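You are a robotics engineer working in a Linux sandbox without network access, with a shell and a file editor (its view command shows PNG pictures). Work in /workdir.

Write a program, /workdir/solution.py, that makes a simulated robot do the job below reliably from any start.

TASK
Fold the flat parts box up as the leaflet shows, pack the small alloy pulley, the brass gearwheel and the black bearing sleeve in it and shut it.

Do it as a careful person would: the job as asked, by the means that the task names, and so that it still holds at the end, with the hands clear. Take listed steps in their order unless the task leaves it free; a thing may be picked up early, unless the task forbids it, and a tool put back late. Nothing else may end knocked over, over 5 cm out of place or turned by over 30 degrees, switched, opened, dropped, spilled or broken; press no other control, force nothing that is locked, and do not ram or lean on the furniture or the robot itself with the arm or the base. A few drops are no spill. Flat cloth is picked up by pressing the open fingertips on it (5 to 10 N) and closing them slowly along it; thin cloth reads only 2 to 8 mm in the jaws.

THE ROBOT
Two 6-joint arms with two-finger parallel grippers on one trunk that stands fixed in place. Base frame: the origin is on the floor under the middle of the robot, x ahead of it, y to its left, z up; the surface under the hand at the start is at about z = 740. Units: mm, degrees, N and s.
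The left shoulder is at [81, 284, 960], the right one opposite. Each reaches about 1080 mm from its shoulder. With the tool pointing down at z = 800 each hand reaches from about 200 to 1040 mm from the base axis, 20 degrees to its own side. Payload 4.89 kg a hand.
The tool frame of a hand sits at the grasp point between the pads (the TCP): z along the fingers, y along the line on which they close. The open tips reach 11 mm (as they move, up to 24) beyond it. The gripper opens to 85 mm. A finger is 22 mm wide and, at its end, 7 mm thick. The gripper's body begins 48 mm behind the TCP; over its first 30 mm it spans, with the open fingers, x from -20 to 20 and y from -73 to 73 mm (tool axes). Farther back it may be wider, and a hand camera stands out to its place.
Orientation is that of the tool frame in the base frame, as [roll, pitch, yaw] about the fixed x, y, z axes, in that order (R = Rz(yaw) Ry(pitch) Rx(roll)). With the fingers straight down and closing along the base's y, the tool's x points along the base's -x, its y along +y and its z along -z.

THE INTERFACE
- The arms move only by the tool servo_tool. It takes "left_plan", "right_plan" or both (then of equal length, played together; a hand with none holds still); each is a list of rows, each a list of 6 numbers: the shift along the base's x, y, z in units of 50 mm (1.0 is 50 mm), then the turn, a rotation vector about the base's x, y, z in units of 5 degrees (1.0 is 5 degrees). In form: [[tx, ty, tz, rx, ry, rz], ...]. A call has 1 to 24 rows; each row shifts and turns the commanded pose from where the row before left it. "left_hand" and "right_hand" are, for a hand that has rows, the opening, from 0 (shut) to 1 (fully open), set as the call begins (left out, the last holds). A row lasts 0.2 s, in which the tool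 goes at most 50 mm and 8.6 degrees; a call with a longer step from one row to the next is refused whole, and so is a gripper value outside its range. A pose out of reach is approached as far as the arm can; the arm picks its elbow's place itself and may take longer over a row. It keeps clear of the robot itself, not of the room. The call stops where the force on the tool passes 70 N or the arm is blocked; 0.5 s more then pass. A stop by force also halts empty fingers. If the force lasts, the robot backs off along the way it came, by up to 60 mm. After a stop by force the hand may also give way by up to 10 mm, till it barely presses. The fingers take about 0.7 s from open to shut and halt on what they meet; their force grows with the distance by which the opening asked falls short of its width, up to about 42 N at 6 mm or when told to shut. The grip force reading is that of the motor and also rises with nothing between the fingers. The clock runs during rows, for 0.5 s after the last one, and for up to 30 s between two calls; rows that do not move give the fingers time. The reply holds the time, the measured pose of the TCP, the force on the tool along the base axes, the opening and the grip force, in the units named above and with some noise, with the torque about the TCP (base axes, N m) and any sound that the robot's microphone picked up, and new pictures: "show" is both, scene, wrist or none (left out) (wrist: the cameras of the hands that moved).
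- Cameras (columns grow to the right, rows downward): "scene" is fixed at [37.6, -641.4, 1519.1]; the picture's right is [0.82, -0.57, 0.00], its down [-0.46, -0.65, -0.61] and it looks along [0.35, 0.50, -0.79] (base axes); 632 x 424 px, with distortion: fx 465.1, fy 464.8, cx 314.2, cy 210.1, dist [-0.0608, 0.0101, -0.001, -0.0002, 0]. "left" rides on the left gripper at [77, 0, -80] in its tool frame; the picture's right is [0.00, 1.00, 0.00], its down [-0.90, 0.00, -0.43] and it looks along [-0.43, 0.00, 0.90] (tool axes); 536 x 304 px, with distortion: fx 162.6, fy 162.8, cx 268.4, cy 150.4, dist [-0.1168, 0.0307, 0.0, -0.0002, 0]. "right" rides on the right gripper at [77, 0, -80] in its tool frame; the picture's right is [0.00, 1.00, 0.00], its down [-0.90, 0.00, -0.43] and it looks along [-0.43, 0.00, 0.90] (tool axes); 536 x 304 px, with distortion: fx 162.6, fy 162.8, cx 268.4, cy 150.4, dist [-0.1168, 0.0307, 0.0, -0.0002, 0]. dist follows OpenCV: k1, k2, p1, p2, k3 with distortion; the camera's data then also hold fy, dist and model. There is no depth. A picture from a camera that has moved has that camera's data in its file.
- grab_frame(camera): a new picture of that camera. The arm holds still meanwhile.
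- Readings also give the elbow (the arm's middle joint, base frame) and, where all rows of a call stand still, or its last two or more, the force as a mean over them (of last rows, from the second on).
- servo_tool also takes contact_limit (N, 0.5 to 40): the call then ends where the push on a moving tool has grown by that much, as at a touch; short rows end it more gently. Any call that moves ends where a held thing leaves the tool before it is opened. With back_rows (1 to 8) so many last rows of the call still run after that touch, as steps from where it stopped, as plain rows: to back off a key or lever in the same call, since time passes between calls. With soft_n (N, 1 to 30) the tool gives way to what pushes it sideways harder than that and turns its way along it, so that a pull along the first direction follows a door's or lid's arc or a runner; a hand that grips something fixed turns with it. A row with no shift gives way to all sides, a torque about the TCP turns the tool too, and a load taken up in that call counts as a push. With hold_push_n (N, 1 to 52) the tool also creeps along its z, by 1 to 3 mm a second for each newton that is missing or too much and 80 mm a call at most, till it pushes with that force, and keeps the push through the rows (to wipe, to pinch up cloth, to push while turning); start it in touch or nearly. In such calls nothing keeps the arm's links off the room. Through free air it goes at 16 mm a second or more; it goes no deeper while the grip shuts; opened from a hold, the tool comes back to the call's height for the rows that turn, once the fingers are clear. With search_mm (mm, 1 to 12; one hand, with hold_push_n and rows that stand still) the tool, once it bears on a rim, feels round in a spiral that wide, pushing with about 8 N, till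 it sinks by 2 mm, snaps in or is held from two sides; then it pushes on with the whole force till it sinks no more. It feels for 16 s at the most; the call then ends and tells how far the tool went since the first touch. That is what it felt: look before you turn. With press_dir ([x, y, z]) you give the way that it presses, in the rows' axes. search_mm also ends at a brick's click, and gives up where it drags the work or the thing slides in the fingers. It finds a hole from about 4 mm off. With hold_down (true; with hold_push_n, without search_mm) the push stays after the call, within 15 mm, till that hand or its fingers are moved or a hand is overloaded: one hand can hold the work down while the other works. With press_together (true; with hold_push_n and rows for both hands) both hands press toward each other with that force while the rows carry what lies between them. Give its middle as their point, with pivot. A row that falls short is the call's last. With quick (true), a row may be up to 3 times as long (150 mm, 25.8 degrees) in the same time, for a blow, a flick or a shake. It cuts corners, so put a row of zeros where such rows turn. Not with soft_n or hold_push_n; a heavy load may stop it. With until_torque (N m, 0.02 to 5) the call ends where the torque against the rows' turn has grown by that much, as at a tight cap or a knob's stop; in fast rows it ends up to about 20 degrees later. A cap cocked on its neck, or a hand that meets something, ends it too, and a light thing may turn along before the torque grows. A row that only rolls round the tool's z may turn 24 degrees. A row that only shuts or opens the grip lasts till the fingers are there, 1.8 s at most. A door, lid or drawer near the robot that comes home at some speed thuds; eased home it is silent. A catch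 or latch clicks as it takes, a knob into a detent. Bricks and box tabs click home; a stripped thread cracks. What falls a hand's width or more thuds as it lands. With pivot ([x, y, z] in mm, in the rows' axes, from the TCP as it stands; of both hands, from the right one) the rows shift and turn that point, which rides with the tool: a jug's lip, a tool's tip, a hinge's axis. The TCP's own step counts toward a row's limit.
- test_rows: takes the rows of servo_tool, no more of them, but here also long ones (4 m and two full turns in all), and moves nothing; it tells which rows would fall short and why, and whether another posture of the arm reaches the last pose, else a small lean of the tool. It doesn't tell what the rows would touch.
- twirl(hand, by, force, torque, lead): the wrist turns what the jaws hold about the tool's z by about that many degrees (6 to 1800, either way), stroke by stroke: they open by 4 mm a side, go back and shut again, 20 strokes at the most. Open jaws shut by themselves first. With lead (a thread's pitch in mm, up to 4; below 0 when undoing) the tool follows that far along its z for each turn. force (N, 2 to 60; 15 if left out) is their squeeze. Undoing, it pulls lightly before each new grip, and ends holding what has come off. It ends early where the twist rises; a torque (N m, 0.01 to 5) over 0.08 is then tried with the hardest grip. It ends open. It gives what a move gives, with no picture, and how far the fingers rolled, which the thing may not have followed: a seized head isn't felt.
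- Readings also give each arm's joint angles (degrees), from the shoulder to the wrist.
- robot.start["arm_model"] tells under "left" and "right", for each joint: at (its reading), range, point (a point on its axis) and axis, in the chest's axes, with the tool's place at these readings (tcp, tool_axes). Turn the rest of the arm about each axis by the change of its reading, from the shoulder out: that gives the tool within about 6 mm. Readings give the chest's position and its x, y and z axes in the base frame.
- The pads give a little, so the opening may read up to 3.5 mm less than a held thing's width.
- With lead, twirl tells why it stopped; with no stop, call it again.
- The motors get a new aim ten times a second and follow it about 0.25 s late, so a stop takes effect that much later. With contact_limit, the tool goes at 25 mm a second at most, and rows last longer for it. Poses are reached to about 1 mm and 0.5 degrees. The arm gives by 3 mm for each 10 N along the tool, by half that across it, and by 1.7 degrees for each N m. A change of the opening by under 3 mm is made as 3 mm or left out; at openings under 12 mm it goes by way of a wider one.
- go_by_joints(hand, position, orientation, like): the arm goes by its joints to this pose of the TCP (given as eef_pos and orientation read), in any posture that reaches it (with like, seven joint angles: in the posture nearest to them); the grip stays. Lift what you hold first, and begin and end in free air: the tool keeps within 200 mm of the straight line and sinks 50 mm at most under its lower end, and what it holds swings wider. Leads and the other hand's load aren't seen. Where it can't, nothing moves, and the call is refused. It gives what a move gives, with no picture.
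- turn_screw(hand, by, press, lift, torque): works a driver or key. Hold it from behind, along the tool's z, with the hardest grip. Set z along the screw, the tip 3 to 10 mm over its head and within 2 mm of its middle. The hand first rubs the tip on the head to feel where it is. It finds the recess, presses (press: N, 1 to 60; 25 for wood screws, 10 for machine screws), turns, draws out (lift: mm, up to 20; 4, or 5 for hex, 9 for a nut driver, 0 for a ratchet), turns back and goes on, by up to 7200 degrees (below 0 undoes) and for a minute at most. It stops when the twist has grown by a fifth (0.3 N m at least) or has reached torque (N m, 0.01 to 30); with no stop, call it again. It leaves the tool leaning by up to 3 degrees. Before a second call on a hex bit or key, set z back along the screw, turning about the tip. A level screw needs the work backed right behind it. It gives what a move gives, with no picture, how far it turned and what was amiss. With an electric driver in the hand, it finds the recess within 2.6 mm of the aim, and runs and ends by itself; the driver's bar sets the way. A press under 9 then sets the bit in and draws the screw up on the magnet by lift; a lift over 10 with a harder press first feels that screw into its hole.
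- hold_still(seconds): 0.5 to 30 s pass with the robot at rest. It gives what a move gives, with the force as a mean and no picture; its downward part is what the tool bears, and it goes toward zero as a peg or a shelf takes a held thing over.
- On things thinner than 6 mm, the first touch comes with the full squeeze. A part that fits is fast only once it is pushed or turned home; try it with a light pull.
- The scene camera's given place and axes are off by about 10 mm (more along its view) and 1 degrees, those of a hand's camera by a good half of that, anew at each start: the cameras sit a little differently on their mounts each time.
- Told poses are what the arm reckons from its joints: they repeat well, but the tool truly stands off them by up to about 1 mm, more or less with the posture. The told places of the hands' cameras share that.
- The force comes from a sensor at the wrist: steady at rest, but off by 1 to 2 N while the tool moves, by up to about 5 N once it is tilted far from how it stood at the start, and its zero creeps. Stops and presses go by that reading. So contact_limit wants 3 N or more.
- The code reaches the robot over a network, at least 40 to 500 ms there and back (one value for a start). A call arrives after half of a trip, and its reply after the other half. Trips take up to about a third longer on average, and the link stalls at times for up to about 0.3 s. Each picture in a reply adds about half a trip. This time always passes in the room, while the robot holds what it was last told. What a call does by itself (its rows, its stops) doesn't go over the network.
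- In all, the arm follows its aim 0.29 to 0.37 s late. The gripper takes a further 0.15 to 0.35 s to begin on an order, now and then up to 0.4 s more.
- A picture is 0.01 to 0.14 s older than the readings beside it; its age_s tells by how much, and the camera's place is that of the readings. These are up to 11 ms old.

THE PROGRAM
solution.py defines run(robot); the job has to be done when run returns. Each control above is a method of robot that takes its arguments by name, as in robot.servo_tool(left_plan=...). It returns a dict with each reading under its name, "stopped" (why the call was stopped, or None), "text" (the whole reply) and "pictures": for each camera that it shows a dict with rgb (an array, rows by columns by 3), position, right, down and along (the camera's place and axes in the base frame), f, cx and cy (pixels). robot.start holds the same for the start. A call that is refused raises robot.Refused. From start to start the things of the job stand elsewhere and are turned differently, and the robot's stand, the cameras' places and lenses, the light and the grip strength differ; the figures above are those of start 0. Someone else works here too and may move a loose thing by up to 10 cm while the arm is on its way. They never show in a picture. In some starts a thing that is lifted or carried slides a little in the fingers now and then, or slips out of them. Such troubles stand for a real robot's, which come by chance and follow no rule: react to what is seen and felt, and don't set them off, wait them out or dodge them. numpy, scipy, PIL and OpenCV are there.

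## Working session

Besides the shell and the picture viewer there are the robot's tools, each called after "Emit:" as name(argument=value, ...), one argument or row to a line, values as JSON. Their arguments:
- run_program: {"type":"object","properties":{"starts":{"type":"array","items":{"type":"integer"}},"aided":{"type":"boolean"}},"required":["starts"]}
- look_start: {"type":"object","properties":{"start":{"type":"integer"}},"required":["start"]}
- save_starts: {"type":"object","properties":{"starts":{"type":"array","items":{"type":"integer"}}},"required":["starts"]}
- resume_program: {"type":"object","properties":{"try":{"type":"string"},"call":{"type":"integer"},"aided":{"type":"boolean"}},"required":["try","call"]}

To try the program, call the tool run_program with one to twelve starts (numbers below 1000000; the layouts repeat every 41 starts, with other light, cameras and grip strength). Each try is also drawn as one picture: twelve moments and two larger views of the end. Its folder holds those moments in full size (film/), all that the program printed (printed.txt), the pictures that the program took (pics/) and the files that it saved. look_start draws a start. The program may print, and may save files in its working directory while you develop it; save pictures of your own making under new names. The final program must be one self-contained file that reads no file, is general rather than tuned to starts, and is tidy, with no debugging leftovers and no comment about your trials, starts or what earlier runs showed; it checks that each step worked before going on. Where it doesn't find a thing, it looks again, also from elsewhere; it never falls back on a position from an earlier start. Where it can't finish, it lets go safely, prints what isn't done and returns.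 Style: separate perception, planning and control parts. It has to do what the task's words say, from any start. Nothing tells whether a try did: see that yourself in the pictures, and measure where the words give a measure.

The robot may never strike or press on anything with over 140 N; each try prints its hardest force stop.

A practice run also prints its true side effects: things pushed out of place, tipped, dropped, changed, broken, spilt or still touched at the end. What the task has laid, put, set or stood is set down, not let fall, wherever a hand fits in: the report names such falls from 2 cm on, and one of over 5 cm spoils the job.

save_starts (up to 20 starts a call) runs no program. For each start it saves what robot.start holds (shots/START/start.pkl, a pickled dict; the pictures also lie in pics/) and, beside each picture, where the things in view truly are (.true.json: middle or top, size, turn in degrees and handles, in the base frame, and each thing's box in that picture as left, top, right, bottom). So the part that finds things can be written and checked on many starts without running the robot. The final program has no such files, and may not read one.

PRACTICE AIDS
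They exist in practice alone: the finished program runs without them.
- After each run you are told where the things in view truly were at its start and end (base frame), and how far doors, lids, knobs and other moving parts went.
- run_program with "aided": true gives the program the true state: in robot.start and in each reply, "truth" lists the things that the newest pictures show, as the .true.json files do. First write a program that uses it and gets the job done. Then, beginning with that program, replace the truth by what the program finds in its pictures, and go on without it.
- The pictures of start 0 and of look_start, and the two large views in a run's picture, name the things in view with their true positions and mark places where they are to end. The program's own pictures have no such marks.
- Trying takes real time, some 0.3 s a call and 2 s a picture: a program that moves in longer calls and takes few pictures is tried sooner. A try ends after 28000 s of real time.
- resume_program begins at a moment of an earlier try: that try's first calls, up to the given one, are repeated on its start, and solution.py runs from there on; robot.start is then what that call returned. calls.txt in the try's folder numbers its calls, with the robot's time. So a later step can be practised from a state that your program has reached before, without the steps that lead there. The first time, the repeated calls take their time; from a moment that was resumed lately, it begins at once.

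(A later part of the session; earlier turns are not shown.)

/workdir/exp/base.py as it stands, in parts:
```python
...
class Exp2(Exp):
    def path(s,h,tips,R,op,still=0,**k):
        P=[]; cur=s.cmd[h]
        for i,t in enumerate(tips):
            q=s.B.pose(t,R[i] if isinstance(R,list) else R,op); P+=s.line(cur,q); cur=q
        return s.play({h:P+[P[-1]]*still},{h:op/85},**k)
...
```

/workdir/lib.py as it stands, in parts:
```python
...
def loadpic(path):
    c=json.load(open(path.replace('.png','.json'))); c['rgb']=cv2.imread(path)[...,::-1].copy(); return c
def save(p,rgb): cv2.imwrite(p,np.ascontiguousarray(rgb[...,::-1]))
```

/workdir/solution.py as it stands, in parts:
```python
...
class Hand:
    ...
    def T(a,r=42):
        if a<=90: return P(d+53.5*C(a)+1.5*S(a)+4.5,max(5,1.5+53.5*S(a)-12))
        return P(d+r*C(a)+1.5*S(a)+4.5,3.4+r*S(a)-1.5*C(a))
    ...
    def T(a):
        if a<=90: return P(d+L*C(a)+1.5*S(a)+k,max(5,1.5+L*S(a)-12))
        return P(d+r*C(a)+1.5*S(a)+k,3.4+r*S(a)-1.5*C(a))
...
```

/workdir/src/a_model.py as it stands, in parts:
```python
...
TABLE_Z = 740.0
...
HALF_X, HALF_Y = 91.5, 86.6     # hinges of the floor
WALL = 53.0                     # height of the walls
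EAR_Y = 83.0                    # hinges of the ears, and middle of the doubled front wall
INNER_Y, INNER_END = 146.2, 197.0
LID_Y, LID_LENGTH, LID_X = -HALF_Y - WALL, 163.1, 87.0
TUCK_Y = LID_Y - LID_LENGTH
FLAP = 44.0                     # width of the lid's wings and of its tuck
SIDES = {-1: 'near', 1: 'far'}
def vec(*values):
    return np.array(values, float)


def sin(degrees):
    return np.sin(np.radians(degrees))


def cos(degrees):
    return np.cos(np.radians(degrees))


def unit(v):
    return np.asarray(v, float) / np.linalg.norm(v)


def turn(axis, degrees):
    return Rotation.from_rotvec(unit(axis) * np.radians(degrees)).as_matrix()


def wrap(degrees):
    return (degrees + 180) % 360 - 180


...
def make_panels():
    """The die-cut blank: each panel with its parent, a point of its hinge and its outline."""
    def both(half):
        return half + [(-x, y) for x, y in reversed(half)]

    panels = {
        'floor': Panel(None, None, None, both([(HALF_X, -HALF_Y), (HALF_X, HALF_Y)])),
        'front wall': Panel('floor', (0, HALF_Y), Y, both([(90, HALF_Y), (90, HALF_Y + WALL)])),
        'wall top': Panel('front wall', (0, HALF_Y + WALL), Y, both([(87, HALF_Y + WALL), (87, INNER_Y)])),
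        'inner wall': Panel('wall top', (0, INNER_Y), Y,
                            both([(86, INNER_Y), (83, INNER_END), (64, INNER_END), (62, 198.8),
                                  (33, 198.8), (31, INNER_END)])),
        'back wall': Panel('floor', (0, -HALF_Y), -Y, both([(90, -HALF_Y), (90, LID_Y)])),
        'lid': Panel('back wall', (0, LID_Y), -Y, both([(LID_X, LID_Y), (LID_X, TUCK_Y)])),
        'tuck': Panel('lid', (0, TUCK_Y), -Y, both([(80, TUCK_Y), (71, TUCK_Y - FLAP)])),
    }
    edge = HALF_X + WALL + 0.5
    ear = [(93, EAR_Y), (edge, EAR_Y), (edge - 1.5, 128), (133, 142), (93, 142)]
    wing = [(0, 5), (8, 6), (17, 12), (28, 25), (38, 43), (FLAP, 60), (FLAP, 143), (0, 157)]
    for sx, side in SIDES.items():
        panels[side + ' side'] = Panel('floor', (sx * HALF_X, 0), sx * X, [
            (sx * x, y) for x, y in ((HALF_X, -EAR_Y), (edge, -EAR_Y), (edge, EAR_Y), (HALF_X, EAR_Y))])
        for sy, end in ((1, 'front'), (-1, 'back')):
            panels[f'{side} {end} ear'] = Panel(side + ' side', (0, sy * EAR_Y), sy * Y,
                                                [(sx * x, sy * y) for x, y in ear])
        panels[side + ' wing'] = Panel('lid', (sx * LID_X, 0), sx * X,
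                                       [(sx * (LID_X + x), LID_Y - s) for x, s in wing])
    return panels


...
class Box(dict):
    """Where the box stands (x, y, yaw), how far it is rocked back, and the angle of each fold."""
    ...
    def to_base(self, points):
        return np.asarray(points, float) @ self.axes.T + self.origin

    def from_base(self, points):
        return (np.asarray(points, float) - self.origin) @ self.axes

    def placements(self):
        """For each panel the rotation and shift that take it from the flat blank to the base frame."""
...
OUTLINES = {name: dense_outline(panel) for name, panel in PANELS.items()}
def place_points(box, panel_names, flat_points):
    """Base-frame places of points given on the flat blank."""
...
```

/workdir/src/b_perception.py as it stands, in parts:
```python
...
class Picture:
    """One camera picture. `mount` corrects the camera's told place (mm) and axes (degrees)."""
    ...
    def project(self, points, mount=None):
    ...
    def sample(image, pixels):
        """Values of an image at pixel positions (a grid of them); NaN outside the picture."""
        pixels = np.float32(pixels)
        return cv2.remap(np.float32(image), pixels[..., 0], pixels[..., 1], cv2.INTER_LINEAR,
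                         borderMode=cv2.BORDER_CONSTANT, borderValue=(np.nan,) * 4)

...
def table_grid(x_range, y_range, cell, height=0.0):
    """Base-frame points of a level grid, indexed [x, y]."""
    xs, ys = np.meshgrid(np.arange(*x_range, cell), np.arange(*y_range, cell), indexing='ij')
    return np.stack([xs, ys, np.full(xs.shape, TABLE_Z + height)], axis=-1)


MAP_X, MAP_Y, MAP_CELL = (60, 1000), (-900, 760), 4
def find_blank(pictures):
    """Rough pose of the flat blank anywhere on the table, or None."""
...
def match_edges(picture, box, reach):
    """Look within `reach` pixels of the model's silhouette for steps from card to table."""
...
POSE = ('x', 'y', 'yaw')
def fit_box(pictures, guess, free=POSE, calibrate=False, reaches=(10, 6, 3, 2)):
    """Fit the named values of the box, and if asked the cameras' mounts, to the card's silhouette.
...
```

```bash
cd /workdir && cat >> src/b_perception.py <<'EOF'
class TableMap:
    """How far each place is from anything that stands on the table, and from the table's edge."""

    def __init__(self, pictures, blank):
        grid = table_grid(MAP_X, MAP_Y, MAP_CELL)
        views = np.ma.masked_invalid([p.sample(np.where(p.lit, p.green - p.table_green, np.nan), p.project(grid))
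                                      for p in pictures])
        green = ndimage.median_filter(np.ma.median(views, axis=0).filled(-1), 3)
        labels, _ = ndimage.label(ndimage.binary_opening(green > -0.028, iterations=2))
        sizes = np.bincount(labels.ravel())
        self.bare = (labels > 0) & (sizes[labels] > 0.15 * sizes[1:].max(initial=1))
        top = np.zeros(green.shape, np.uint8)
        if self.bare.any():
            cv2.fillConvexPoly(top, cv2.convexHull(cv2.findNonZero(np.uint8(self.bare))), 1)
        covered = np.zeros_like(top)
        for outline in OUTLINES.values():
            cv2.fillPoly(covered, [np.int32(np.round(self.cells(blank.to_base(outline))[:, ::-1]))], 1)
        covered = ndimage.binary_dilation(covered, iterations=2)
        inland = ndimage.binary_erosion(top, iterations=4)
        self.things = ndimage.binary_opening(inland & ~self.bare & ~covered, iterations=2)
        self.to_things = MAP_CELL * (ndimage.distance_transform_edt(~self.things)
                                     - ndimage.distance_transform_edt(self.things))
        self.to_edge = MAP_CELL * (ndimage.distance_transform_edt(top) - ndimage.distance_transform_edt(1 - top))

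    @staticmethod
    def cells(points):
        return (points[..., :2] - vec(MAP_X[0], MAP_Y[0])) / MAP_CELL

    def read(self, field, points):
        return ndimage.map_coordinates(field, np.moveaxis(self.cells(points), -1, 0), order=1, mode='nearest')


EOF
cat > src/c_planning.py <<'EOF'
# ======================================================================================
# Planning: where the box goes, and fingertip paths as lists of (point, tool axes) in its frame
# ======================================================================================

BLANK_POINTS = np.concatenate(list(OUTLINES.values()))
HAND_ROOM = np.concatenate([BLANK_POINTS, [(165, y, 0) for y in (-20, 30, 80, 130)], [(0, 210, 0), (0, -360, 0)]])
BEST_REACH = vec(445, -260, 5)      # pose of the floor at which both arms reach all folds best


def tool(camera, lean=0.0, toward=Y):
    """Tool axes: fingers down, the hand's body leaning `toward`, its camera on the side `camera`."""
    z = -Z * cos(lean) - unit(toward) * sin(lean)
    x = unit(camera - z * np.dot(camera, z))
    return np.column_stack([x, np.cross(z, x), z])


def moved(points, poses):
    """Box-frame points in the base frame, for each of the poses (x, y, yaw)."""
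    x, y, yaw = np.asarray(poses, float).T[..., None]
    return np.stack([x + points[:, 0] * cos(yaw) - points[:, 1] * sin(yaw),
                     y + points[:, 0] * sin(yaw) + points[:, 1] * cos(yaw)], axis=-1)


def workplace_cost(table, poses):
    poses = np.asarray(poses, float)
    room = table.read(table.to_things, moved(HAND_ROOM, poses)).min(axis=1)
    support = table.read(table.to_edge, moved(BLANK_POINTS, poses)).min(axis=1)
    return (np.sum(((poses - BEST_REACH) / vec(25, 30, 6)) ** 2, axis=1)
            + (np.maximum(0, 35 - room) / 4) ** 2 + (np.maximum(0, 40 - support) / 4) ** 2)


def plan_workplace(table):
    """The pose in good reach at which the blank lies wholly on the table, with room for the hands."""
    poses = np.array([(x, y, yaw) for x in range(400, 561, 5) for y in range(-340, -179, 10)
                      for yaw in range(-10, 21, 3)], float)
    return poses[np.argmin(workplace_cost(table, poses))]


def plan_slide(table, box, goal):
    """Poses through which the blank is slid to the goal, as clear of other things as may be."""
    start = vec(*(box[name] for name in POSE))
    goal = vec(*goal[:2], start[2] + np.clip(wrap(goal[2] - start[2]), -45, 45))
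    best_cost, best = np.inf, None
    for dx in (0, -20, -50, 20):
        for dy in (0, -20, -50, -100):
            for along in (0, 0.5, 1):
                for turned in (0, 0.5, 1):
                    via = start + (goal - start) * vec(along, along, turned) + vec(dx, dy, 0)
                    poses = np.concatenate([np.linspace(start, via, 11)[1:], np.linspace(via, goal, 11)[1:]])
                    room = table.read(table.to_things, moved(BLANK_POINTS, poses)).min(axis=1)
                    length = np.linalg.norm(via[:2] - start[:2]) + np.linalg.norm(goal[:2] - via[:2])
                    cost = np.sum((np.maximum(0, 20 - room) / 5) ** 2) + length / 30 + abs(turned - along) / 10
                    if cost < best_cost:
                        best_cost, best = cost, poses
    return [Box(zip(POSE, pose)) for pose in best]


EOF
cat > src/d_control.py <<'EOF'
# ======================================================================================
# Control
# ======================================================================================

BASE = Box(x=0.0, y=0.0, yaw=0.0)       # the base frame, raised to the table
ROWS_PER_CALL = 24


class Trouble(Exception):
    """A step could not be done."""


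def finger_reach(opening):
    """How far the fingertips stand out beyond the TCP."""
    return np.interp(opening, [0, 20, 42.8, 60, 72, 85.2], [24, 23.8, 22.2, 19, 15.8, 11])


def interpolate(start, end, step, turn_step):
    """TCP poses from `start` (left out) to `end`, at most a step apart."""
    (p, axes), (q, end_axes) = start, end
    swing = Rotation.from_matrix(end_axes @ axes.T).as_rotvec()
    count = max(1, int(np.ceil(max(np.linalg.norm(q - p) / step, np.degrees(np.linalg.norm(swing)) / turn_step))))
    return [(p + (q - p) * k / count, Rotation.from_rotvec(swing * k / count).as_matrix() @ axes)
            for k in range(1, count + 1)]


class Arm:
    """One arm. Paths place its working point: the middle of the fingertips, or one pad's tip."""

    def __init__(self, cell, name):
        self.cell, self.name = cell, name
        self.opening = min(85.0, self.gap())
        self.finger = np.zeros(3)
        self.command = self.measured()
        self.zero = np.zeros(3)

    def measured(self):
        reply = self.cell.reply
        return (np.array(reply[self.name + '_eef_pos'], float),
                Rotation.from_euler('xyz', reply[self.name + '_orientation'], degrees=True).as_matrix())

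    def gap(self):
        return self.cell.reply[self.name + '_opening']

    def raw_force(self):
        reply = self.cell.reply
        return np.array(reply.get(self.name + '_mean force', reply[self.name + '_ft_force']), float)

    def force(self):
        """Force on the tool in the box frame."""
        return (self.raw_force() - self.zero) @ self.cell.box.axes

    def settle(self):
        """At rest in free air: take out the offsets of the pose and of the force sensor."""
        self.command = self.measured()
        self.zero = self.raw_force()

    def shape(self, opening, finger=(0, 0, 0)):
        """Set the opening for the next move, and the side on which the working finger lies."""
        self.opening, self.finger = opening, np.asarray(finger, float)
        return self

    def tip_offset(self, axes, opening, frame):
        side = np.sign(axes[:, 1] @ frame.axes @ self.finger)
        return axes[:, 2] * finger_reach(opening) + axes[:, 1] * side * opening / 2

    def tip(self):
        position, axes = self.measured()
        return self.cell.box.from_base(position + self.tip_offset(axes, self.gap(), self.cell.box))

    def poses(self, path, still=0, step=45, turn_step=8, frame=None):
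        frame = frame or self.cell.box
        poses = [self.command]
        for point, axes in path:
            axes = frame.axes @ axes
            end = (frame.to_base(point) - self.tip_offset(axes, self.opening, frame), axes)
            poses += interpolate(poses[-1], end, step, turn_step)
        return poses[1:] + [poses[-1]] * still

    def move(self, *path, still=0, step=45, turn_step=8, frame=None, **options):
        return self.cell.play({self: self.poses(path, still, step, turn_step, frame)}, **options)

    def shift(self, by, still=0, step=45, **options):
        position, axes = self.command
        poses = interpolate(self.command, (position + self.cell.box.axes @ by, axes), step, 8)
        return self.cell.play({self: poses + poses[-1:] * still}, **options)

    def grip(self, opening):
        """Move only the fingers."""
        self.opening = opening
        return self.cell.play({self: [self.command] * 5})

    def rows(self, poses):
        rows, (position, axes) = [], self.command
        for next_position, next_axes in poses:
            swing = np.degrees(Rotation.from_matrix(next_axes @ axes.T).as_rotvec())
            rows.append([float(v) for v in (*(next_position - position) / 50, *swing / 5)])
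            position, axes = next_position, next_axes
        return rows

    def touch_down(self, depth=25):
        """Go down till the fingers touch; tells whether they did."""
        self.settle()
        return bool(self.shift(-depth * Z, step=3, contact_limit=3.5))

    def hold_down(self, point, axes, force=46):
        """Pin the card to the table with shut fingers, without pushing it sideways."""
        self.shape(0).move((point + 120 * Z, axes), (point + 18 * Z, axes), still=3)
        if not self.touch_down():
            raise Trouble('the hand did not meet the card that it was to hold down')
        self.shift(-force / 6 * Z, still=3)
        for _ in range(12):
            excess = self.force() - force * Z
            if np.linalg.norm(excess[:2]) < 2 and abs(excess[2]) < 3:
                return
            self.shift(np.clip(excess / vec(5, 5, 2.8), -5, 5), still=3)
        if self.force()[2] < force * 0.7:
            raise Trouble('the hand could not press the card down')


class Cell:
    """The robot with its cameras, and the box as last seen."""

    def __init__(self, robot):
        self.robot, self.reply = robot, robot.start
        self.box = BASE
        self.mounts = {}
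        self.sounds = []
        self.left, self.right = Arm(self, 'left'), Arm(self, 'right')

    def take(self, reply):
        self.reply = reply
        self.sounds += re.findall(r'heard: (.*)', reply['text'])

    def wait(self, seconds):
        self.take(self.robot.hold_still(seconds=seconds))

    def look(self, camera):
        data = self.robot.grab_frame(camera=camera)['pictures'][camera]
        return Picture(camera, data, self.mounts.get(camera))

    def play(self, paths, carrying=False, **options):
        """Play TCP poses on one arm or both; returns why that ended early (a touch, a lost part)."""
        count = max(len(poses) for poses in paths.values())
        paths = {arm: poses + poses[-1:] * (count - len(poses)) for arm, poses in paths.items()}
        done = restarts = 0
        while done < count:
            call = dict(options)
            for arm, poses in paths.items():
                call[arm.name + '_plan'] = arm.rows(poses[done:done + ROWS_PER_CALL])
                call[arm.name + '_hand'] = float(min(1, arm.opening / 85))
            self.take(self.robot.servo_tool(**call))
            stop = self.reply['stopped']
            if not stop:
                done = min(count, done + ROWS_PER_CALL)
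                for arm, poses in paths.items():
                    arm.command = poses[done - 1]
                if 'out of reach' in self.reply['text']:
                    self.check_reach(paths)
                continue
            aims = {arm: arm.command for arm in (self.left, self.right)}
            for arm in aims:
                arm.command = arm.measured()
            if 'as was asked' in stop or (carrying and 'left the tool' in stop):
                return stop
            if 'left the tool' not in stop or restarts > 8:
                raise Trouble(stop)
            # Card that gives between the fingers ends a call too, and both arms then drop their aims.
            row = re.search(r'row (\d+)', stop)
            done = min(count - 1, done + (int(row.group(1)) - 1 if row else 0))
            rest = {arm: paths[arm][done:] if arm in paths else [aims[arm]] for arm in aims}
            rest = {arm: interpolate(arm.command, poses[0], 45, 8) + poses[1:] for arm, poses in rest.items()}
            count = max(len(poses) for poses in rest.values())
            paths = {arm: poses + poses[-1:] * (count - len(poses)) for arm, poses in rest.items()}
            done, restarts = 0, restarts + 1
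        return None

    def check_reach(self, arms):
        for arm in arms:
            if np.linalg.norm(arm.measured()[0] - arm.command[0]) > 25:
                arm.command = arm.measured()
                raise Trouble(f'the {arm.name} arm cannot reach that far')


EOF
cat > src/e_job.py <<'EOF'
# ======================================================================================
# The job
# ======================================================================================

REST = {'left': (vec(500, 380, 260), tool(-X)), 'right': (vec(520, -600, 260), tool(-X))}
SURVEY = {
    'right': [(vec(480, -150, 200), tool(-X)), (vec(470, -300, 200), tool(-Y)),
              (vec(470, -490, 200), tool(-Y)), (vec(480, -430, 200), tool(-X))],
    'left': [(vec(480, 0, 200), tool(-X)), (vec(450, -20, 200), tool(Y)), (vec(450, -200, 170), tool(Y))],
}


def rest(arm):
    """Raise the hand and take it aside."""
    position, axes = arm.command
    arm.shape(arm.opening)
    if position[2] < TABLE_Z + 190:
        arm.shift((TABLE_Z + 190 - position[2]) * Z)
    arm.move(REST[arm.name], frame=BASE)


def survey(cell):
    """Look the table over with both hands; find the blank and how the cameras truly sit."""
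    pictures = []
    for arm, other in ((cell.right, cell.left), (cell.left, cell.right)):
        rest(other)
        for view in SURVEY[arm.name]:
            arm.shape(0).move(view, still=2, frame=BASE)
            pictures.append(cell.look(arm.name))
    rest(cell.left)
    rough = find_blank(pictures)
    if rough is None:
        return None
    fit = fit_box(pictures, rough, calibrate=True, reaches=(14, 8, 4, 2, 2))
    trace('survey', fit)
    if fit.agreement < 0.5:
        return None
    cell.box, cell.mounts = fit.box, fit.mounts
    return TableMap(pictures, fit.box)


def slide_blank(cell, route):
    """Press two fingertips lightly on the blank and slide it along the route."""
    arm, point = cell.right, vec(0, -50, 0)
    axes = tool(turn(Z, -20 - max(cell.box['yaw'], route[-1]['yaw'])) @ -Y)
    arm.shape(55).move((point + 150 * Z, axes), (point + 15 * Z, axes), still=3)
    if arm.touch_down():
        height = arm.tip()[2]
        trace('touch', arm)
        poses = [arm.command] * 4
        for box in route:
            end = (box.to_base(point + height * Z) - finger_reach(55) * -Z, box.axes @ axes)
            poses += interpolate(poses[-1], end, 12, 3)
        cell.play({arm: poses}, hold_push_n=6)
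        trace('slid', arm)
    arm.shift(150 * Z, still=2)
    arm.settle()


def lay_out_blank(cell):
    """Bring the blank to where there is room to fold it."""
    for _ in range(6):
        table = survey(cell)
        if table is None:
            continue
        goal = plan_workplace(table)
        here, there = workplace_cost(table, [[cell.box[name] for name in POSE], goal])
        trace('workplace', goal, round(here, 1), round(there, 1), table)
        if here < there + 1.5:
            return
        slide_blank(cell, plan_slide(table, cell.box, goal))
    raise Trouble('the blank was not found, or could not be slid to a free place')


EOF
cat > src/dev.py <<'EOF'
# ---- practice only
np.set_printoptions(precision=1, suppress=True, linewidth=220)
DEV = {'n': 0, 'poses': []}
def truth_line(T):
    b = T.get('flat parts box', {})
    ab = lambda n: ''.join(w[0] for w in n.split()[3:]) if len(n.split()) > 4 else n.split()[-1]
    return ' '.join('%s=%.0f' % (ab(n), t['now']) for n, t in sorted(T.items()) if 'now' in t and abs(t['now']) > 0.9) + (' @%.0f,%.0f,%.0f' % (*b['centre'][:2], wrap(b['yaw'] - 180)) if b else '')
def trace(tag, *things):
    cell = DEV['cell']; out = []
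    for t in things:
        if isinstance(t, Arm): out.append('%s tip %s F %s op %.1f' % (t.name[0], t.tip(), t.force(), t.gap()))
        elif isinstance(t, Fit): out.append(' '.join('%s=%.1f' % (''.join(w[0] for w in k.split()) if ' ' in k else k, v) for k, v in t.box.items() if v) + ' agree %.2f n %d ' % (t.agreement, t.count) + ' '.join(str(m) for m in t.mounts.values()))
        elif isinstance(t, TableMap):
            DEV['n'] += 1; cv2.imwrite('map%d.png' % DEV['n'], np.dstack([t.to_edge > 0, t.bare, t.things]).astype(np.uint8)[::-1, ::-1] * 200)
        else: out.append(str(np.round(t, 1)) if isinstance(t, (float, np.floating)) else str(t))
    print('%.0f' % cell.reply['time_s'], tag, *out)
    if DEV.get('truth'): print('      TRUE', truth_line(DEV.pop('truth')))
class Spy:
    def __init__(s, robot): s.r = robot; s.start = robot.start; s.Refused = robot.Refused
    def __getattr__(s, name):
        def call(**kw):
            r = getattr(s.r, name)(**kw)
            if r.get('truth') and name == 'grab_frame': DEV['truth'] = {**DEV.get('truth', {}), **{t['name']: t for t in r['truth']}}
            extra = [l for l in r['text'].split('\n') if not l.startswith(('time_s', 'left_', 'right_', 'chest', 'left joints', 'right joints', 'pictures', 'truth')) and 'as was asked' not in l]
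            if extra and name != 'grab_frame': print('   TEXT', str(extra)[:230])
            return r
        return call
_Cell = Cell
class Cell(_Cell):
    def __init__(s, robot):
        _Cell.__init__(s, Spy(robot)); DEV['cell'] = s
    def play(s, paths, **kw):
        n = max(len(p) for p in paths.values())
        for i in range(0, n):
            DEV['poses'].append((s.reply['time_s'], [s.box[k] for k in POSE], [((paths[a][min(i, len(paths[a]) - 1)] if a in paths else a.command), a.opening) for a in (s.left, s.right)]))
        return _Cell.play(s, paths, **kw)
def dump():
    import pickle; pickle.dump(DEV['poses'], open('poses.pkl', 'wb'))
EOF
cat > build.sh <<'EOF'
#!/bin/bash
# build.sh [extra]: practice build, with an optional experiment in place of the main
cd /workdir; cat src/a_model.py src/b_perception.py src/c_planning.py src/d_control.py src/e_job.py src/dev.py $1 > solution.py; python3 -m py_compile solution.py
EOF
chmod +x build.sh
cat > exp/m1.py <<'EOF'
def run(robot):
    cell=Cell(robot)
    try: lay_out_blank(cell)
    except Trouble as e: print('TROUBLE',e)
EOF
./build.sh exp/m1.py
```

```text
(no output)
```

Emit:
run_program(
  starts=[0],
  aided=true,
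)

```text
start 0: the program ran to its end; ended at 280 s after 127 calls; force stops 0; side effects: none; picture: runs/047_start0/film.png
truly, at the start (base frame, mm): flat parts box middle [458.0, -101.0, 741.0], turned 144.0 degrees; small alloy pulley middle [443.0, 273.0, 748.0], turned -92.0 degrees; flat parts box inside top [457.0, -103.0, 743.0], turned 144.0 degrees; brass gearwheel middle [571.0, 192.0, 748.0], turned -84.0 degrees; black bearing sleeve middle [306.0, 302.0, 748.0], turned -39.0 degrees; flat parts box left side middle [554.0, -171.0, 741.0], turned to 0.0 degrees (shut 90.0, open 0.0); flat parts box left front ear middle [620.0, -80.0, 741.0], turned to -0.0 degrees (shut 90.0, open 0.0); leaflet middle [772.0, -48.0, 873.0], turned -95.0 degrees; flat parts box front wall middle [525.0, -10.0, 741.0], turned to -0.0 degrees (shut 90.0, open 0.0); flat parts box wall top middle [542.0, 14.0, 741.0], turned to -0.0 degrees (shut 90.0, open 0.0); flat parts box left back ear middle [488.0, -262.0, 741.0], turned to 0.0 degrees (shut 90.0, open 0.0); flat parts box inner wall middle [559.0, 38.0, 741.0], turned to -0.0 degrees (shut 90.0, open 0.0); flat parts box back wall middle [392.0, -193.0, 741.0], turned to -0.0 degrees (shut 90.0, open 0.0); flat parts box right side middle [363.0, -32.0, 741.0], turned to 0.0 degrees (shut 90.0, open 0.0); flat parts box right front ear middle [429.0, 59.0, 741.0], turned to -0.0 degrees (shut 90.0, open 0.0); flat parts box right back ear middle [297.0, -123.0, 741.0], turned to 0.0 degrees (shut 90.0, open 0.0)
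truly, at the end (base frame, mm): flat parts box middle [455.0, -255.0, 741.0], turned 163.0 degrees; flat parts box inside top [455.0, -257.0, 743.0], turned 163.0 degrees; brass gearwheel middle [571.0, 192.0, 748.0], turned -84.0 degrees; black bearing sleeve middle [306.0, 302.0, 748.0], turned -39.0 degrees; flat parts box back wall middle [423.0, -364.0, 742.0], turned to 0.0 degrees (shut 90.0, open 0.0); flat parts box left side middle [569.0, -289.0, 742.0], turned to 0.2 degrees (shut 90.0, open 0.0); flat parts box left back ear middle [536.0, -397.0, 742.0], turned to 0.2 degrees (shut 90.0, open 0.0); flat parts box right side middle [342.0, -221.0, 742.0], turned to 0.2 degrees (shut 90.0, open 0.0); flat parts box right back ear middle [310.0, -329.0, 742.0], turned to 0.1 degrees (shut 90.0, open 0.0); flat parts box lid middle [392.0, -467.0, 742.0], turned to -0.0 degrees (shut 90.0, open 0.0); flat parts box front wall middle [488.0, -147.0, 742.0], turned to 0.0 degrees (shut 90.0, open 0.0); flat parts box left lid wing middle [494.0, -501.0, 742.0], turned to 0.1 degrees (shut 90.0, open 0.0); flat parts box wall top middle [497.0, -118.0, 742.0], turned to 0.0 degrees (shut 90.0, open 0.0); flat parts box left front ear middle [601.0, -181.0, 742.0], turned to -0.0 degrees (shut 90.0, open 0.0); flat parts box right lid wing middle [288.0, -439.0, 742.0], turned to 0.1 degrees (shut 90.0, open 0.0); flat parts box right front ear middle [375.0, -113.0, 742.0], turned to -0.0 degrees (shut 90.0, open 0.0)
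truly, parts that move: flat parts box left side turns from 90 (shut) to 0 (open) degrees: 0 at the start, 0 to 0.2 on the way, 0.2 at the end; flat parts box left front ear turns from 90 (shut) to 0 (open) degrees: -0 at the start, -0 to -0 on the way, -0 at the end; flat parts box front wall turns from 90 (shut) to 0 (open) degrees: -0 at the start, -0 to -0 on the way, 0 at the end; flat parts box wall top turns from 90 (shut) to 0 (open) degrees: -0 at the start, -0 to -0 on the way, 0 at the end; flat parts box left back ear turns from 90 (shut) to 0 (open) degrees: 0 at the start, 0 to 0.2 on the way, 0.2 at the end; flat parts box inner wall turns from 90 (shut) to 0 (open) degrees: -0 at the start, -0 to -0 on the way, 0 at the end; flat parts box back wall turns from 90 (shut) to 0 (open) degrees: -0 at the start, -0 to -0 on the way, 0 at the end; flat parts box right side turns from 90 (shut) to 0 (open) degrees: 0 at the start, 0 to 0.2 on the way, 0.2 at the end
29 survey x=459.2 y=-100.6 yaw=-35.8 agree 0.65 n 1061 [ 2.9 -2.1  4.3 -0.2  0.2  0.2] [ 2.6  3.1  6.   0.1  0.2 -0.2]
      TRUE  @458,-101,-36
29 workplace [ 445. -260.    5.] 382.1 0.0
39 touch r tip [  0.  -49.9   3. ] F [ 0.  -0.1  1. ] op 55.6
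45 slid r tip [ 114.1 -175.4    2.7] F [-1.7  0.4  3.5] op 54.3
76 survey x=449.7 y=-179.0 yaw=-28.9 agree 0.78 n 1189 [ 2.  -2.2  4.2 -0.2  0.3  0.3] [ 2.2  2.8  6.4  0.   0.3 -0.2]
      TRUE  @449,-180,-29
76 workplace [ 445. -260.    5.] 243.6 0.0
86 touch r tip [  0.4 -49.3   3. ] F [-0.6 -0.   1.1] op 54.9
94 slid r tip [  62.4 -114.1    2.8] F [-2.5  1.4  6.6] op 55.1
126 survey x=448.5 y=-220.5 yaw=-23.1 agree 0.84 n 1259 [ 1.7 -1.6  3.8 -0.   0.3  0.3] [ 3.5  1.8  6.  -0.1  0.2 -0.3]
      TRUE  @448,-222,-23
126 workplace [ 445. -260.    5.] 103.4 0.0
135 touch r tip [  0.3 -48.4   3. ] F [-0.1  0.3  1. ] op 55.6
140 slid r tip [ 35.4 -81.5   3. ] F [-1.8  2.8  5.8] op 55.1
172 survey x=450.1 y=-236.9 yaw=-20.3 agree 0.84 n 1261 [ 2.  -1.9  3.7 -0.1  0.2  0.4] [ 3.5  1.4  5.8 -0.1  0.2 -0.3]
      TRUE  @450,-239,-20
172 workplace [ 445. -260.    5.] 59.1 0.0
181 touch r tip [  0.8 -49.6   2.9] F [-0.3  0.4  1.5] op 55.1
186 slid r tip [ 23.3 -69.1   2.9] F [-1.6  1.4  3.7] op 55.1
217 survey x=453.8 y=-247.6 yaw=-18.1 agree 0.83 n 1280 [ 2.1 -1.2  3.9  0.   0.2  0.3] [ 3.7  1.5  6.  -0.1  0.2 -0.3]
      TRUE  @454,-249,-18
217 workplace [ 445. -260.    5.] 38.3 0.0
226 touch r tip [  0.6 -50.    3.1] F [ 0.5 -0.4  0.7] op 55.6
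232 slid r tip [ 14.6 -60.7   3. ] F [-0.9 -0.3  3.8] op 55.6
264 survey x=454.3 y=-250.3 yaw=-17.6 agree 0.85 n 1273 [ 2.1 -1.5  3.7  0.   0.2  0.3] [ 3.5  0.8  5.7 -0.2  0.2 -0.3]
      TRUE  @454,-252,-18
264 workplace [ 445. -260.    5.] 39.9 0.0
272 touch r tip [  0.4 -49.9   3. ] F [ 0.2 -0.5  0.6] op 55.1
278 slid r tip [ 12.  -58.2   2.8] F [-2.6  1.6  6.8] op 55.6
TROUBLE the blank was not found, or could not be slid to a free place
```

```bash
cd /workdir && cat > off.py <<'EOF'
import lib, time, sys, glob, os
exec(''.join(open('/workdir/src/%s.py'%n).read() for n in ('a_model','b_perception','c_planning')))
np.set_printoptions(precision=1, suppress=True, linewidth=220)
def pics(run): return sorted(f for f in glob.glob('/workdir/runs/%s*/pics/*.png'%run) if not os.path.basename(f).startswith('000'))
def load(f,mounts={}):
    cam=f.split('_')[-1][:-4]; d=lib.loadpic(f); p=Picture(cam,d,mounts.get(cam)); p.rgb=d['rgb']; p.file=f; return p
def overlay(p,box,k=2,edges=True):
    im=cv2.resize(p.rgb,None,fx=k,fy=k,interpolation=cv2.INTER_CUBIC); pl=box.placements()
    for n,(R,t) in pl.items():
        cv2.polylines(im,[np.int32(((p.project((OUTLINES[n]+CARD/2*Z)@R.T+t)+0.5)*k-0.5)*8)],True,(0,0,255),1,cv2.LINE_AA,3)
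    if edges:
        for u in match_edges(p,box,3).pixels: cv2.circle(im,tuple(np.int32((u+0.5)*k-0.5)),1,(255,0,0),-1)
    return im
EOF
cat > tp2.py <<'EOF'
exec(open('off.py').read())
F=pics('047'); acc=[]; res={}
for k in (2,3,4,5):
    P=[load(f) for f in F[7*k:7*k+7]]
    f=fit_box(P,find_blank(P),calibrate=True,reaches=(14,8,4,2,2)); print(f.box,f.agreement)
    xs,ys=np.meshgrid(np.arange(-160,160,1/2.5),np.arange(-360,210,1/2.5),indexing='ij')
    G=f.box.to_base(np.stack([xs,ys,xs*0+2],-1))
    for p in P:
        acc.append(p.sample(np.where(ndimage.minimum_filter(p.lit,9),p.green-p.table_green,np.nan),p.project(G)))
        e=match_edges(p,f.box,3); B=place_points(f.box,e.panels,e.points); d=np.sum((e.pixels-p.project(B))*e.normals,1)
        sc=np.linalg.norm(B-p.position,axis=1)/162*((B-p.position)@p.axes[2]/np.linalg.norm(B-p.position,axis=1))
        for n,q,v in zip(e.panels,e.points,d*sc): res.setdefault((str(n).replace('near ','').replace('far ',''),round(abs(q[0])),round(q[1])),[]).append(v)
m=np.nanmedian(acc,0); im=np.uint8(np.clip(-m/0.1,0,1)*200+30); im=np.dstack([im]*3).copy()
for o in OUTLINES.values(): cv2.polylines(im,[np.int32(np.c_[(o[:,1]+360)*2.5,(o[:,0]+160)*2.5]*8)],True,(255,0,0),1,cv2.LINE_AA,3)
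lib.save('v/m.png',im)
last=None
for k in sorted(res):
    if len(res[k])>8:
        if k[0]!=last: print('\n',k[0],end=': '); last=k[0]
        if k[0] in('wing','front ear','back ear') or hash(k[1:])%2: print('(%d,%d)%.1f'%(k[1],k[2],np.median(res[k])),end=' ')
EOF
python3 tp2.py 2>&1 | grep -v Warn
```

```text
  m=np.nanmedian(acc,0); im=np.uint8(np.clip(-m/0.1,0,1)*200+30); im=np.dstack([im]*3).copy()
  m=np.nanmedian(acc,0); im=np.uint8(np.clip(-m/0.1,0,1)*200+30); im=np.dstack([im]*3).copy()
{'x': np.float64(448.45833505748135), 'y': np.float64(-220.52097721080145), 'yaw': np.float64(-23.054631343637062)} 0.835820895522388
{'x': np.float64(450.0982195881886), 'y': np.float64(-236.92766655117612), 'yaw': np.float64(-20.322179272458094)} 0.8465346534653465
{'x': np.float64(453.75882150069697), 'y': np.float64(-247.60226964523122), 'yaw': np.float64(-18.136736457332432)} 0.8309178743961353
{'x': np.float64(454.2864814444945), 'y': np.float64(-250.28883990289785), 'yaw': np.float64(-17.618905255304377)} 0.845771144278607

 back ear: (106,-142)2.0 (110,-142)2.2 (116,-142)2.2 (120,-142)2.2 (126,-142)2.3 (130,-142)1.8 (134,-140)0.2 (137,-137)-0.2 (140,-133)-0.9 (142,-130)-1.6 (144,-126)-1.3 (144,-120)-0.6 (144,-116)-0.7 (144,-110)-0.9 (144,-106)-1.2 (144,-100)-1.3 (145,-96)-1.5 (145,-90)-1.5 (145,-86)-1.0 
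 front ear: (96,142)-0.1 (100,142)0.6 (106,142)0.6 (110,142)0.6 (116,142)0.5 (120,142)0.5 (126,142)0.5 (130,142)0.2 (134,140)-0.2 (137,137)-0.6 (140,133)-1.2 (142,130)-1.8 (144,100)-1.2 (144,106)-0.9 (144,110)-0.6 (144,116)-0.4 (144,120)-0.4 (144,126)-1.7 (145,86)-1.3 (145,90)-1.5 (145,96)-1.4 
 inner wall: (3,197)-0.3 (13,197)-0.3 (18,197)-0.3 (28,197)-0.0 (40,199)1.0 (50,199)1.0 (60,199)0.9 (63,198)1.9 (66,197)1.5 (76,197)-0.3 (83,194)3.0 (84,179)3.4 (85,164)3.2 (85,169)3.1 (86,149)3.0 
 lid: (85,-303)1.6 
 side: (145,-75)-0.0 (145,-65)0.1 (145,-55)-0.0 (145,-45)-0.1 (145,-40)-0.1 (145,-30)-0.1 (145,-20)-0.1 (145,-10)-0.0 (145,0)0.1 (145,5)-0.0 (145,15)0.1 (145,25)0.3 (145,35)0.2 (145,45)0.2 (145,50)0.1 (145,60)0.0 (145,70)-0.1 (145,80)-0.3 
 tuck: (3,-347)1.8 (13,-347)1.8 (18,-347)1.8 (28,-347)1.6 (38,-347)1.8 (43,-347)1.9 (53,-347)1.7 (63,-347)1.8 (68,-347)1.5 (72,-339)0.4 (74,-334)0.6 (74,-330)1.0 (76,-325)1.2 (78,-310)1.9 (80,-305)2.8 
 wall top: 
 wing: (89,-296)0.9 (94,-294)0.3 (99,-293)0.1 (102,-150)-1.8 (104,-291)-0.5 (106,-154)-1.2 (109,-290)-0.6 (110,-158)-0.7 (113,-162)-0.4 (114,-288)-1.0 (116,-167)-0.5 (119,-286)-1.4 (119,-171)0.1 (121,-176)0.5 (124,-285)-2.1 (124,-180)0.6 (126,-185)0.7 (127,-189)1.2 (129,-283)-2.4 (129,-193)1.8 (130,-197)1.6 (131,-280)-0.4 (131,-275)0.9 (131,-270)1.0 (131,-266)1.2 (131,-261)1.1 (131,-256)0.8 (131,-251)1.0 (131,-246)1.0 (131,-241)1.1 (131,-236)1.0 (131,-231)1.0 (131,-226)0.9 (131,-222)1.0 (131,-217)1.2 (131,-212)1.1 (131,-207)1.1 (131,-202)1.2 
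```

View /workdir/v/m.png

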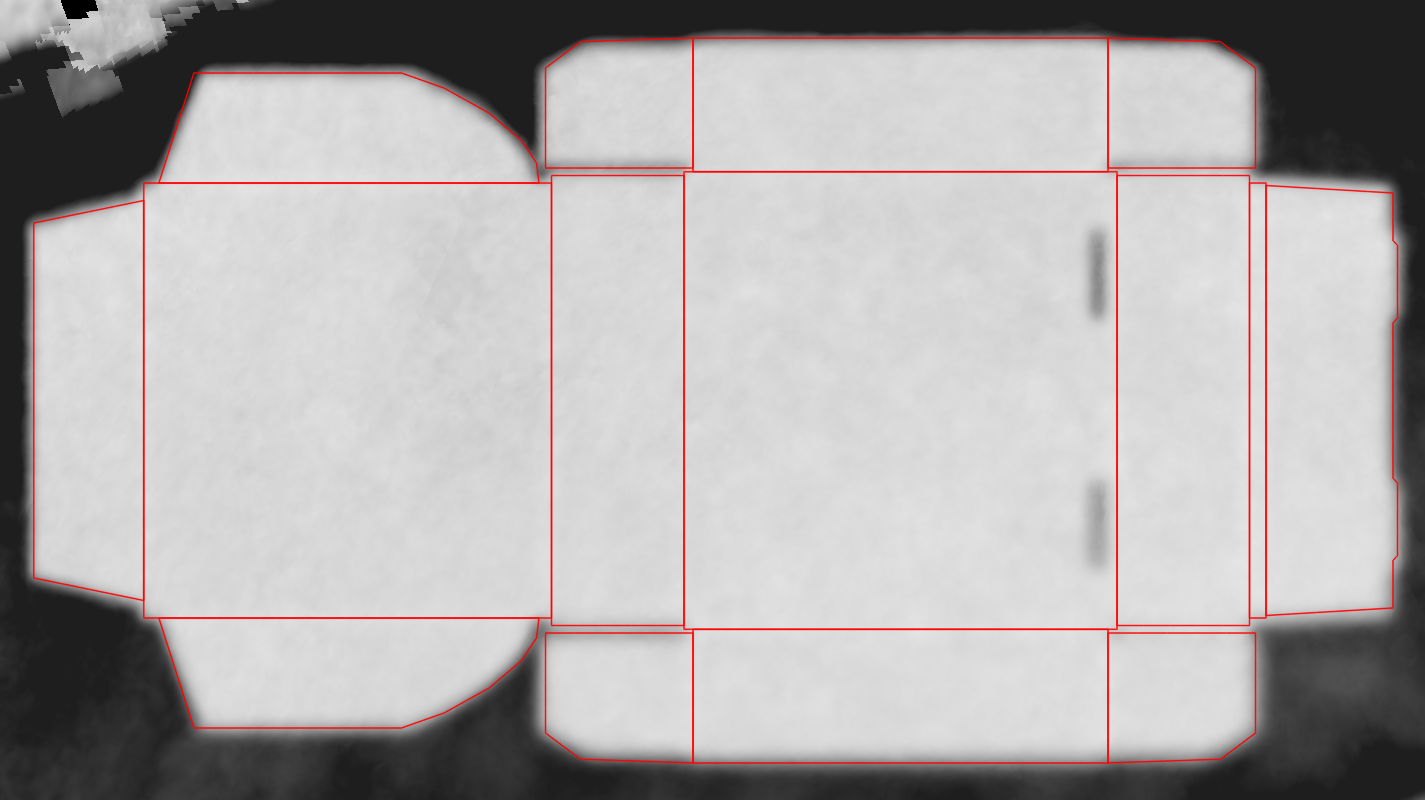

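```bash
cd /workdir && python3 - <<'EOF'
import re
def sub(f,a,b):
    s=open(f).read(); assert s.count(a)==1,(f,a,s.count(a)); open(f,'w').write(s.replace(a,b))
m='src/a_model.py'
sub(m,"both([(87, HALF_Y + WALL), (87, INNER_Y)])","both([(89, HALF_Y + WALL), (89, INNER_Y)])")
sub(m,"""both([(86, INNER_Y), (83, INNER_END), (64, INNER_END), (62, 198.8),
                                  (33, 198.8), (31, INNER_END)])""","""both([(89, INNER_Y), (86, INNER_END), (66, INNER_END), (63, 200.3),
                                  (32, 200.3), (29, INNER_END)])""")
sub(m,"146.2, 197.0","146.2, 197.4")
sub(m,"both([(80, TUCK_Y), (71, TUCK_Y - FLAP)])","both([(82.5, TUCK_Y), (71.3, TUCK_Y - FLAP)])")
sub(m,"FLAP = 44.0 ","FLAP = 44.8 ")
sub(m,"ear = [(93, EAR_Y), (edge, EAR_Y), (edge - 1.5, 128), (133, 142), (93, 142)]","ear = [(93, EAR_Y), (143.7, EAR_Y), (143.3, 124), (132, 143.3), (93, 143.3)]")
sub(m,"wing = [(0, 5), (8, 6), (17, 12), (28, 25), (38, 43), (FLAP, 60), (FLAP, 143), (0, 157)]","wing = [(0, 5), (8, 6.5), (17, 12.8), (28, 24.6), (38, 41), (FLAP, 59), (FLAP, 139.5), (0, 157)]")
s=open('src/e_job.py').read()
a=s.index('def slide_blank'); b=s.index('def lay_out_blank')
s=s[:a]+'''def slide_blank(cell, route):
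    """Press a fingertip on each end of the blank and slide it along the route."""
    places = {cell.left: (vec(0, 115, 0), tool(-X, 8, Y)), cell.right: (vec(0, -225, 0), tool(-X, 15, X))}
    for arm, (point, axes) in places.items():
        arm.shape(0).move((point + 150 * Z, axes), (point + 15 * Z, axes), still=3)
    if all(arm.touch_down() for arm in places):
        trace('touch', cell.left, cell.right)
        paths = {arm: [arm.command] * 5 for arm in places}
        stations = [cell.box] + route
        for here, there in zip(stations, stations[1:]):
            rows = 1 + int(max(np.linalg.norm(there.origin - here.origin) / 12, abs(there['yaw'] - here['yaw']) / 2))
            for arm, poses in paths.items():
                position, axes = arm.command
                end = (there.to_base(cell.box.from_base(position)), there.axes @ cell.box.axes.T @ axes)
                poses += between(poses[-1], end, rows)
        cell.play(paths, hold_push_n=9)
        trace('slid', cell.left, cell.right)
    cell.play({arm: arm.rise(120) for arm in places})
    for arm in places:
        arm.settle()


'''+s[b:]
open('src/e_job.py','w').write(s)
c='src/d_control.py'
s=open(c).read()
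a=s.index('def interpolate'); b=s.index('class Arm')
s=s[:a]+'''def between(start, end, count):
    """`count` TCP poses from `start` (left out) to `end`."""
    (p, axes), (q, end_axes) = start, end
    swing = Rotation.from_matrix(end_axes @ axes.T).as_rotvec()
    return [(p + (q - p) * k / count, Rotation.from_rotvec(swing * k / count).as_matrix() @ axes)
            for k in range(1, count + 1)]


def interpolate(start, end, step, turn_step):
    """TCP poses from `start` (left out) to `end`, at most a step apart."""
    swing = np.degrees(Rotation.from_matrix(end[1] @ start[1].T).magnitude())
    return between(start, end, max(1, int(np.ceil(max(np.linalg.norm(end[0] - start[0]) / step, swing / turn_step)))))


'''+s[b:]
s=s.replace('''    def grip(self, opening):''','''    def rise(self, height):
        """Poses that take the hand straight up and let it come to rest."""
        poses = interpolate(self.command, (self.command[0] + height * Z, self.command[1]), 30, 8)
        return poses + poses[-1:] * 2

    def grip(self, opening):''')
open(c,'w').write(s)
EOF
cat > edit.py <<'EOF'
def sub(f,a,b):
    f='/workdir/src/'+[n for n in __import__('os').listdir('/workdir/src') if n.startswith(f)][0]
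    s=open(f).read(); assert s.count(a)==1,(f,a,s.count(a)); open(f,'w').write(s.replace(a,b))
def block(f,a,b,new):
    f='/workdir/src/'+[n for n in __import__('os').listdir('/workdir/src') if n.startswith(f)][0]
    s=open(f).read(); i=s.index(a); j=s.index(b,i+1) if b else len(s); open(f,'w').write(s[:i]+new+s[j:])
EOF
sed -i 's/for _ in range(6):\n        table/XX/' src/e_job.py; sed -i 's/    for _ in range(6):/    for _ in range(3):/' src/e_job.py; ./build.sh exp/m1.py
```

```text
(no output)
```

Emit:
run_program(
  starts=[0],
)

```text
start 0: the program ran to its end; ended at 144 s after 67 calls; force stops 0; side effects: none; picture: runs/048_start0/film.png
truly, at the start (base frame, mm): flat parts box middle [458.0, -101.0, 741.0], turned 144.0 degrees; small alloy pulley middle [443.0, 273.0, 748.0], turned -92.0 degrees; flat parts box inside top [457.0, -103.0, 743.0], turned 144.0 degrees; brass gearwheel middle [571.0, 192.0, 748.0], turned -84.0 degrees; black bearing sleeve middle [306.0, 302.0, 748.0], turned -39.0 degrees; flat parts box left side middle [554.0, -171.0, 741.0], turned to 0.0 degrees (shut 90.0, open 0.0); flat parts box left front ear middle [620.0, -80.0, 741.0], turned to -0.0 degrees (shut 90.0, open 0.0); leaflet middle [772.0, -48.0, 873.0], turned -95.0 degrees; flat parts box front wall middle [525.0, -10.0, 741.0], turned to -0.0 degrees (shut 90.0, open 0.0); flat parts box wall top middle [542.0, 14.0, 741.0], turned to -0.0 degrees (shut 90.0, open 0.0); flat parts box left back ear middle [488.0, -262.0, 741.0], turned to 0.0 degrees (shut 90.0, open 0.0); flat parts box inner wall middle [559.0, 38.0, 741.0], turned to -0.0 degrees (shut 90.0, open 0.0); flat parts box back wall middle [392.0, -193.0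, 741.0], turned to -0.0 degrees (shut 90.0, open 0.0); flat parts box right side middle [363.0, -32.0, 741.0], turned to 0.0 degrees (shut 90.0, open 0.0); flat parts box right front ear middle [429.0, 59.0, 741.0], turned to -0.0 degrees (shut 90.0, open 0.0); flat parts box right back ear middle [297.0, -123.0, 741.0], turned to 0.0 degrees (shut 90.0, open 0.0)
truly, at the end (base frame, mm): flat parts box middle [451.0, -255.0, 742.0], turned -179.0 degrees; flat parts box inside top [451.0, -257.0, 743.0], turned -179.0 degrees; brass gearwheel middle [571.0, 192.0, 748.0], turned -84.0 degrees; flat parts box lid flap middle [458.0, -580.0, 742.0], turned to 0.2 degrees (shut 90.0, open 0.0); flat parts box left lid wing middle [564.0, -478.0, 742.0], turned to 0.8 degrees (shut 90.0, open 0.0); flat parts box lid middle [456.0, -477.0, 741.0], turned to 0.0 degrees (shut 90.0, open 0.0); flat parts box right lid wing middle [349.0, -482.0, 742.0], turned to 0.3 degrees (shut 90.0, open 0.0); flat parts box left back ear middle [572.0, -365.0, 742.0], turned to 0.0 degrees (shut 90.0, open 0.0); flat parts box back wall middle [454.0, -369.0, 742.0], turned to -0.0 degrees (shut 90.0, open 0.0); flat parts box right back ear middle [336.0, -370.0, 742.0], turned to 0.0 degrees (shut 90.0, open 0.0); flat parts box left side middle [570.0, -253.0, 742.0], turned to 0.0 degrees (shut 90.0, open 0.0)
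truly, parts that move: flat parts box left side turns from 90 (shut) to 0 (open) degrees: 0 at the start, 0 to 0 on the way, 0 at the end; flat parts box left front ear turns from 90 (shut) to 0 (open) degrees: -0 at the start, -0 to 0.1 on the way, 0.1 at the end; flat parts box front wall turns from 90 (shut) to 0 (open) degrees: -0 at the start, -0 to 0.1 on the way, -0 at the end; flat parts box wall top turns from 90 (shut) to 0 (open) degrees: -0 at the start, -0 to 0.5 on the way, 0.5 at the end; flat parts box left back ear turns from 90 (shut) to 0 (open) degrees: 0 at the start, 0 to 0 on the way, 0 at the end; flat parts box inner wall turns from 90 (shut) to 0 (open) degrees: -0 at the start, -0 to -0 on the way, -0 at the end; flat parts box back wall turns from 90 (shut) to 0 (open) degrees: -0 at the start, -0.1 to -0 on the way, -0 at the end; flat parts box right side turns from 90 (shut) to 0 (open) degrees: 0 at the start, 0 to 0.2 on the way, 0.2 at the end
29 survey x=458.3 y=-100.8 yaw=-35.9 agree 0.75 n 1169 [ 3.4 -3.   4.3 -0.2  0.   0.2] [ 4.   2.6  5.6 -0.   0.2 -0.3]
29 workplace [ 445. -260.    5.] 378.3 0.0
43 touch l tip [  1.2 115.4   3.4] F [ 1.   0.3 -0.5] op 0.0 r tip [   0.  -224.8    5.6] F [ 0.4 -0.1  0.5] op 0.0
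54 slid l tip [  6.6 -48.3   3.2] F [0.2 3.2 5.6] op 0.0 r tip [ 227.7 -305.9    5.2] F [-5.3  2.8 13.8] op 0.0
88 survey x=456.3 y=-227.8 yaw=-8.3 agree 0.96 n 1520 [ 3.2 -2.7  3.8 -0.1  0.1  0.2] [ 3.9  2.6  6.   0.   0.2 -0.3]
88 workplace [ 445. -260.    5.] 6.4 0.0
102 touch l tip [  1.  113.6   3.2] F [0.  0.  0.6] op 0.0 r tip [  -0.2 -224.3    5.7] F [ 0.1 -1.   1. ] op 0.0
109 slid l tip [-29.8  77.9   2.8] F [3.  3.6 8.5] op 0.0 r tip [  43.1 -251.     5.2] F [-4.   0.8 10.1] op 0.0
144 survey x=451.3 y=-254.1 yaw=1.1 agree 0.88 n 1591 [ 3.7 -2.   4.  -0.  -0.   0.3] [ 4.2  2.7  6.2  0.1  0.1 -0.3]
144 workplace [ 445. -260.    5.] 0.5 0.0
```

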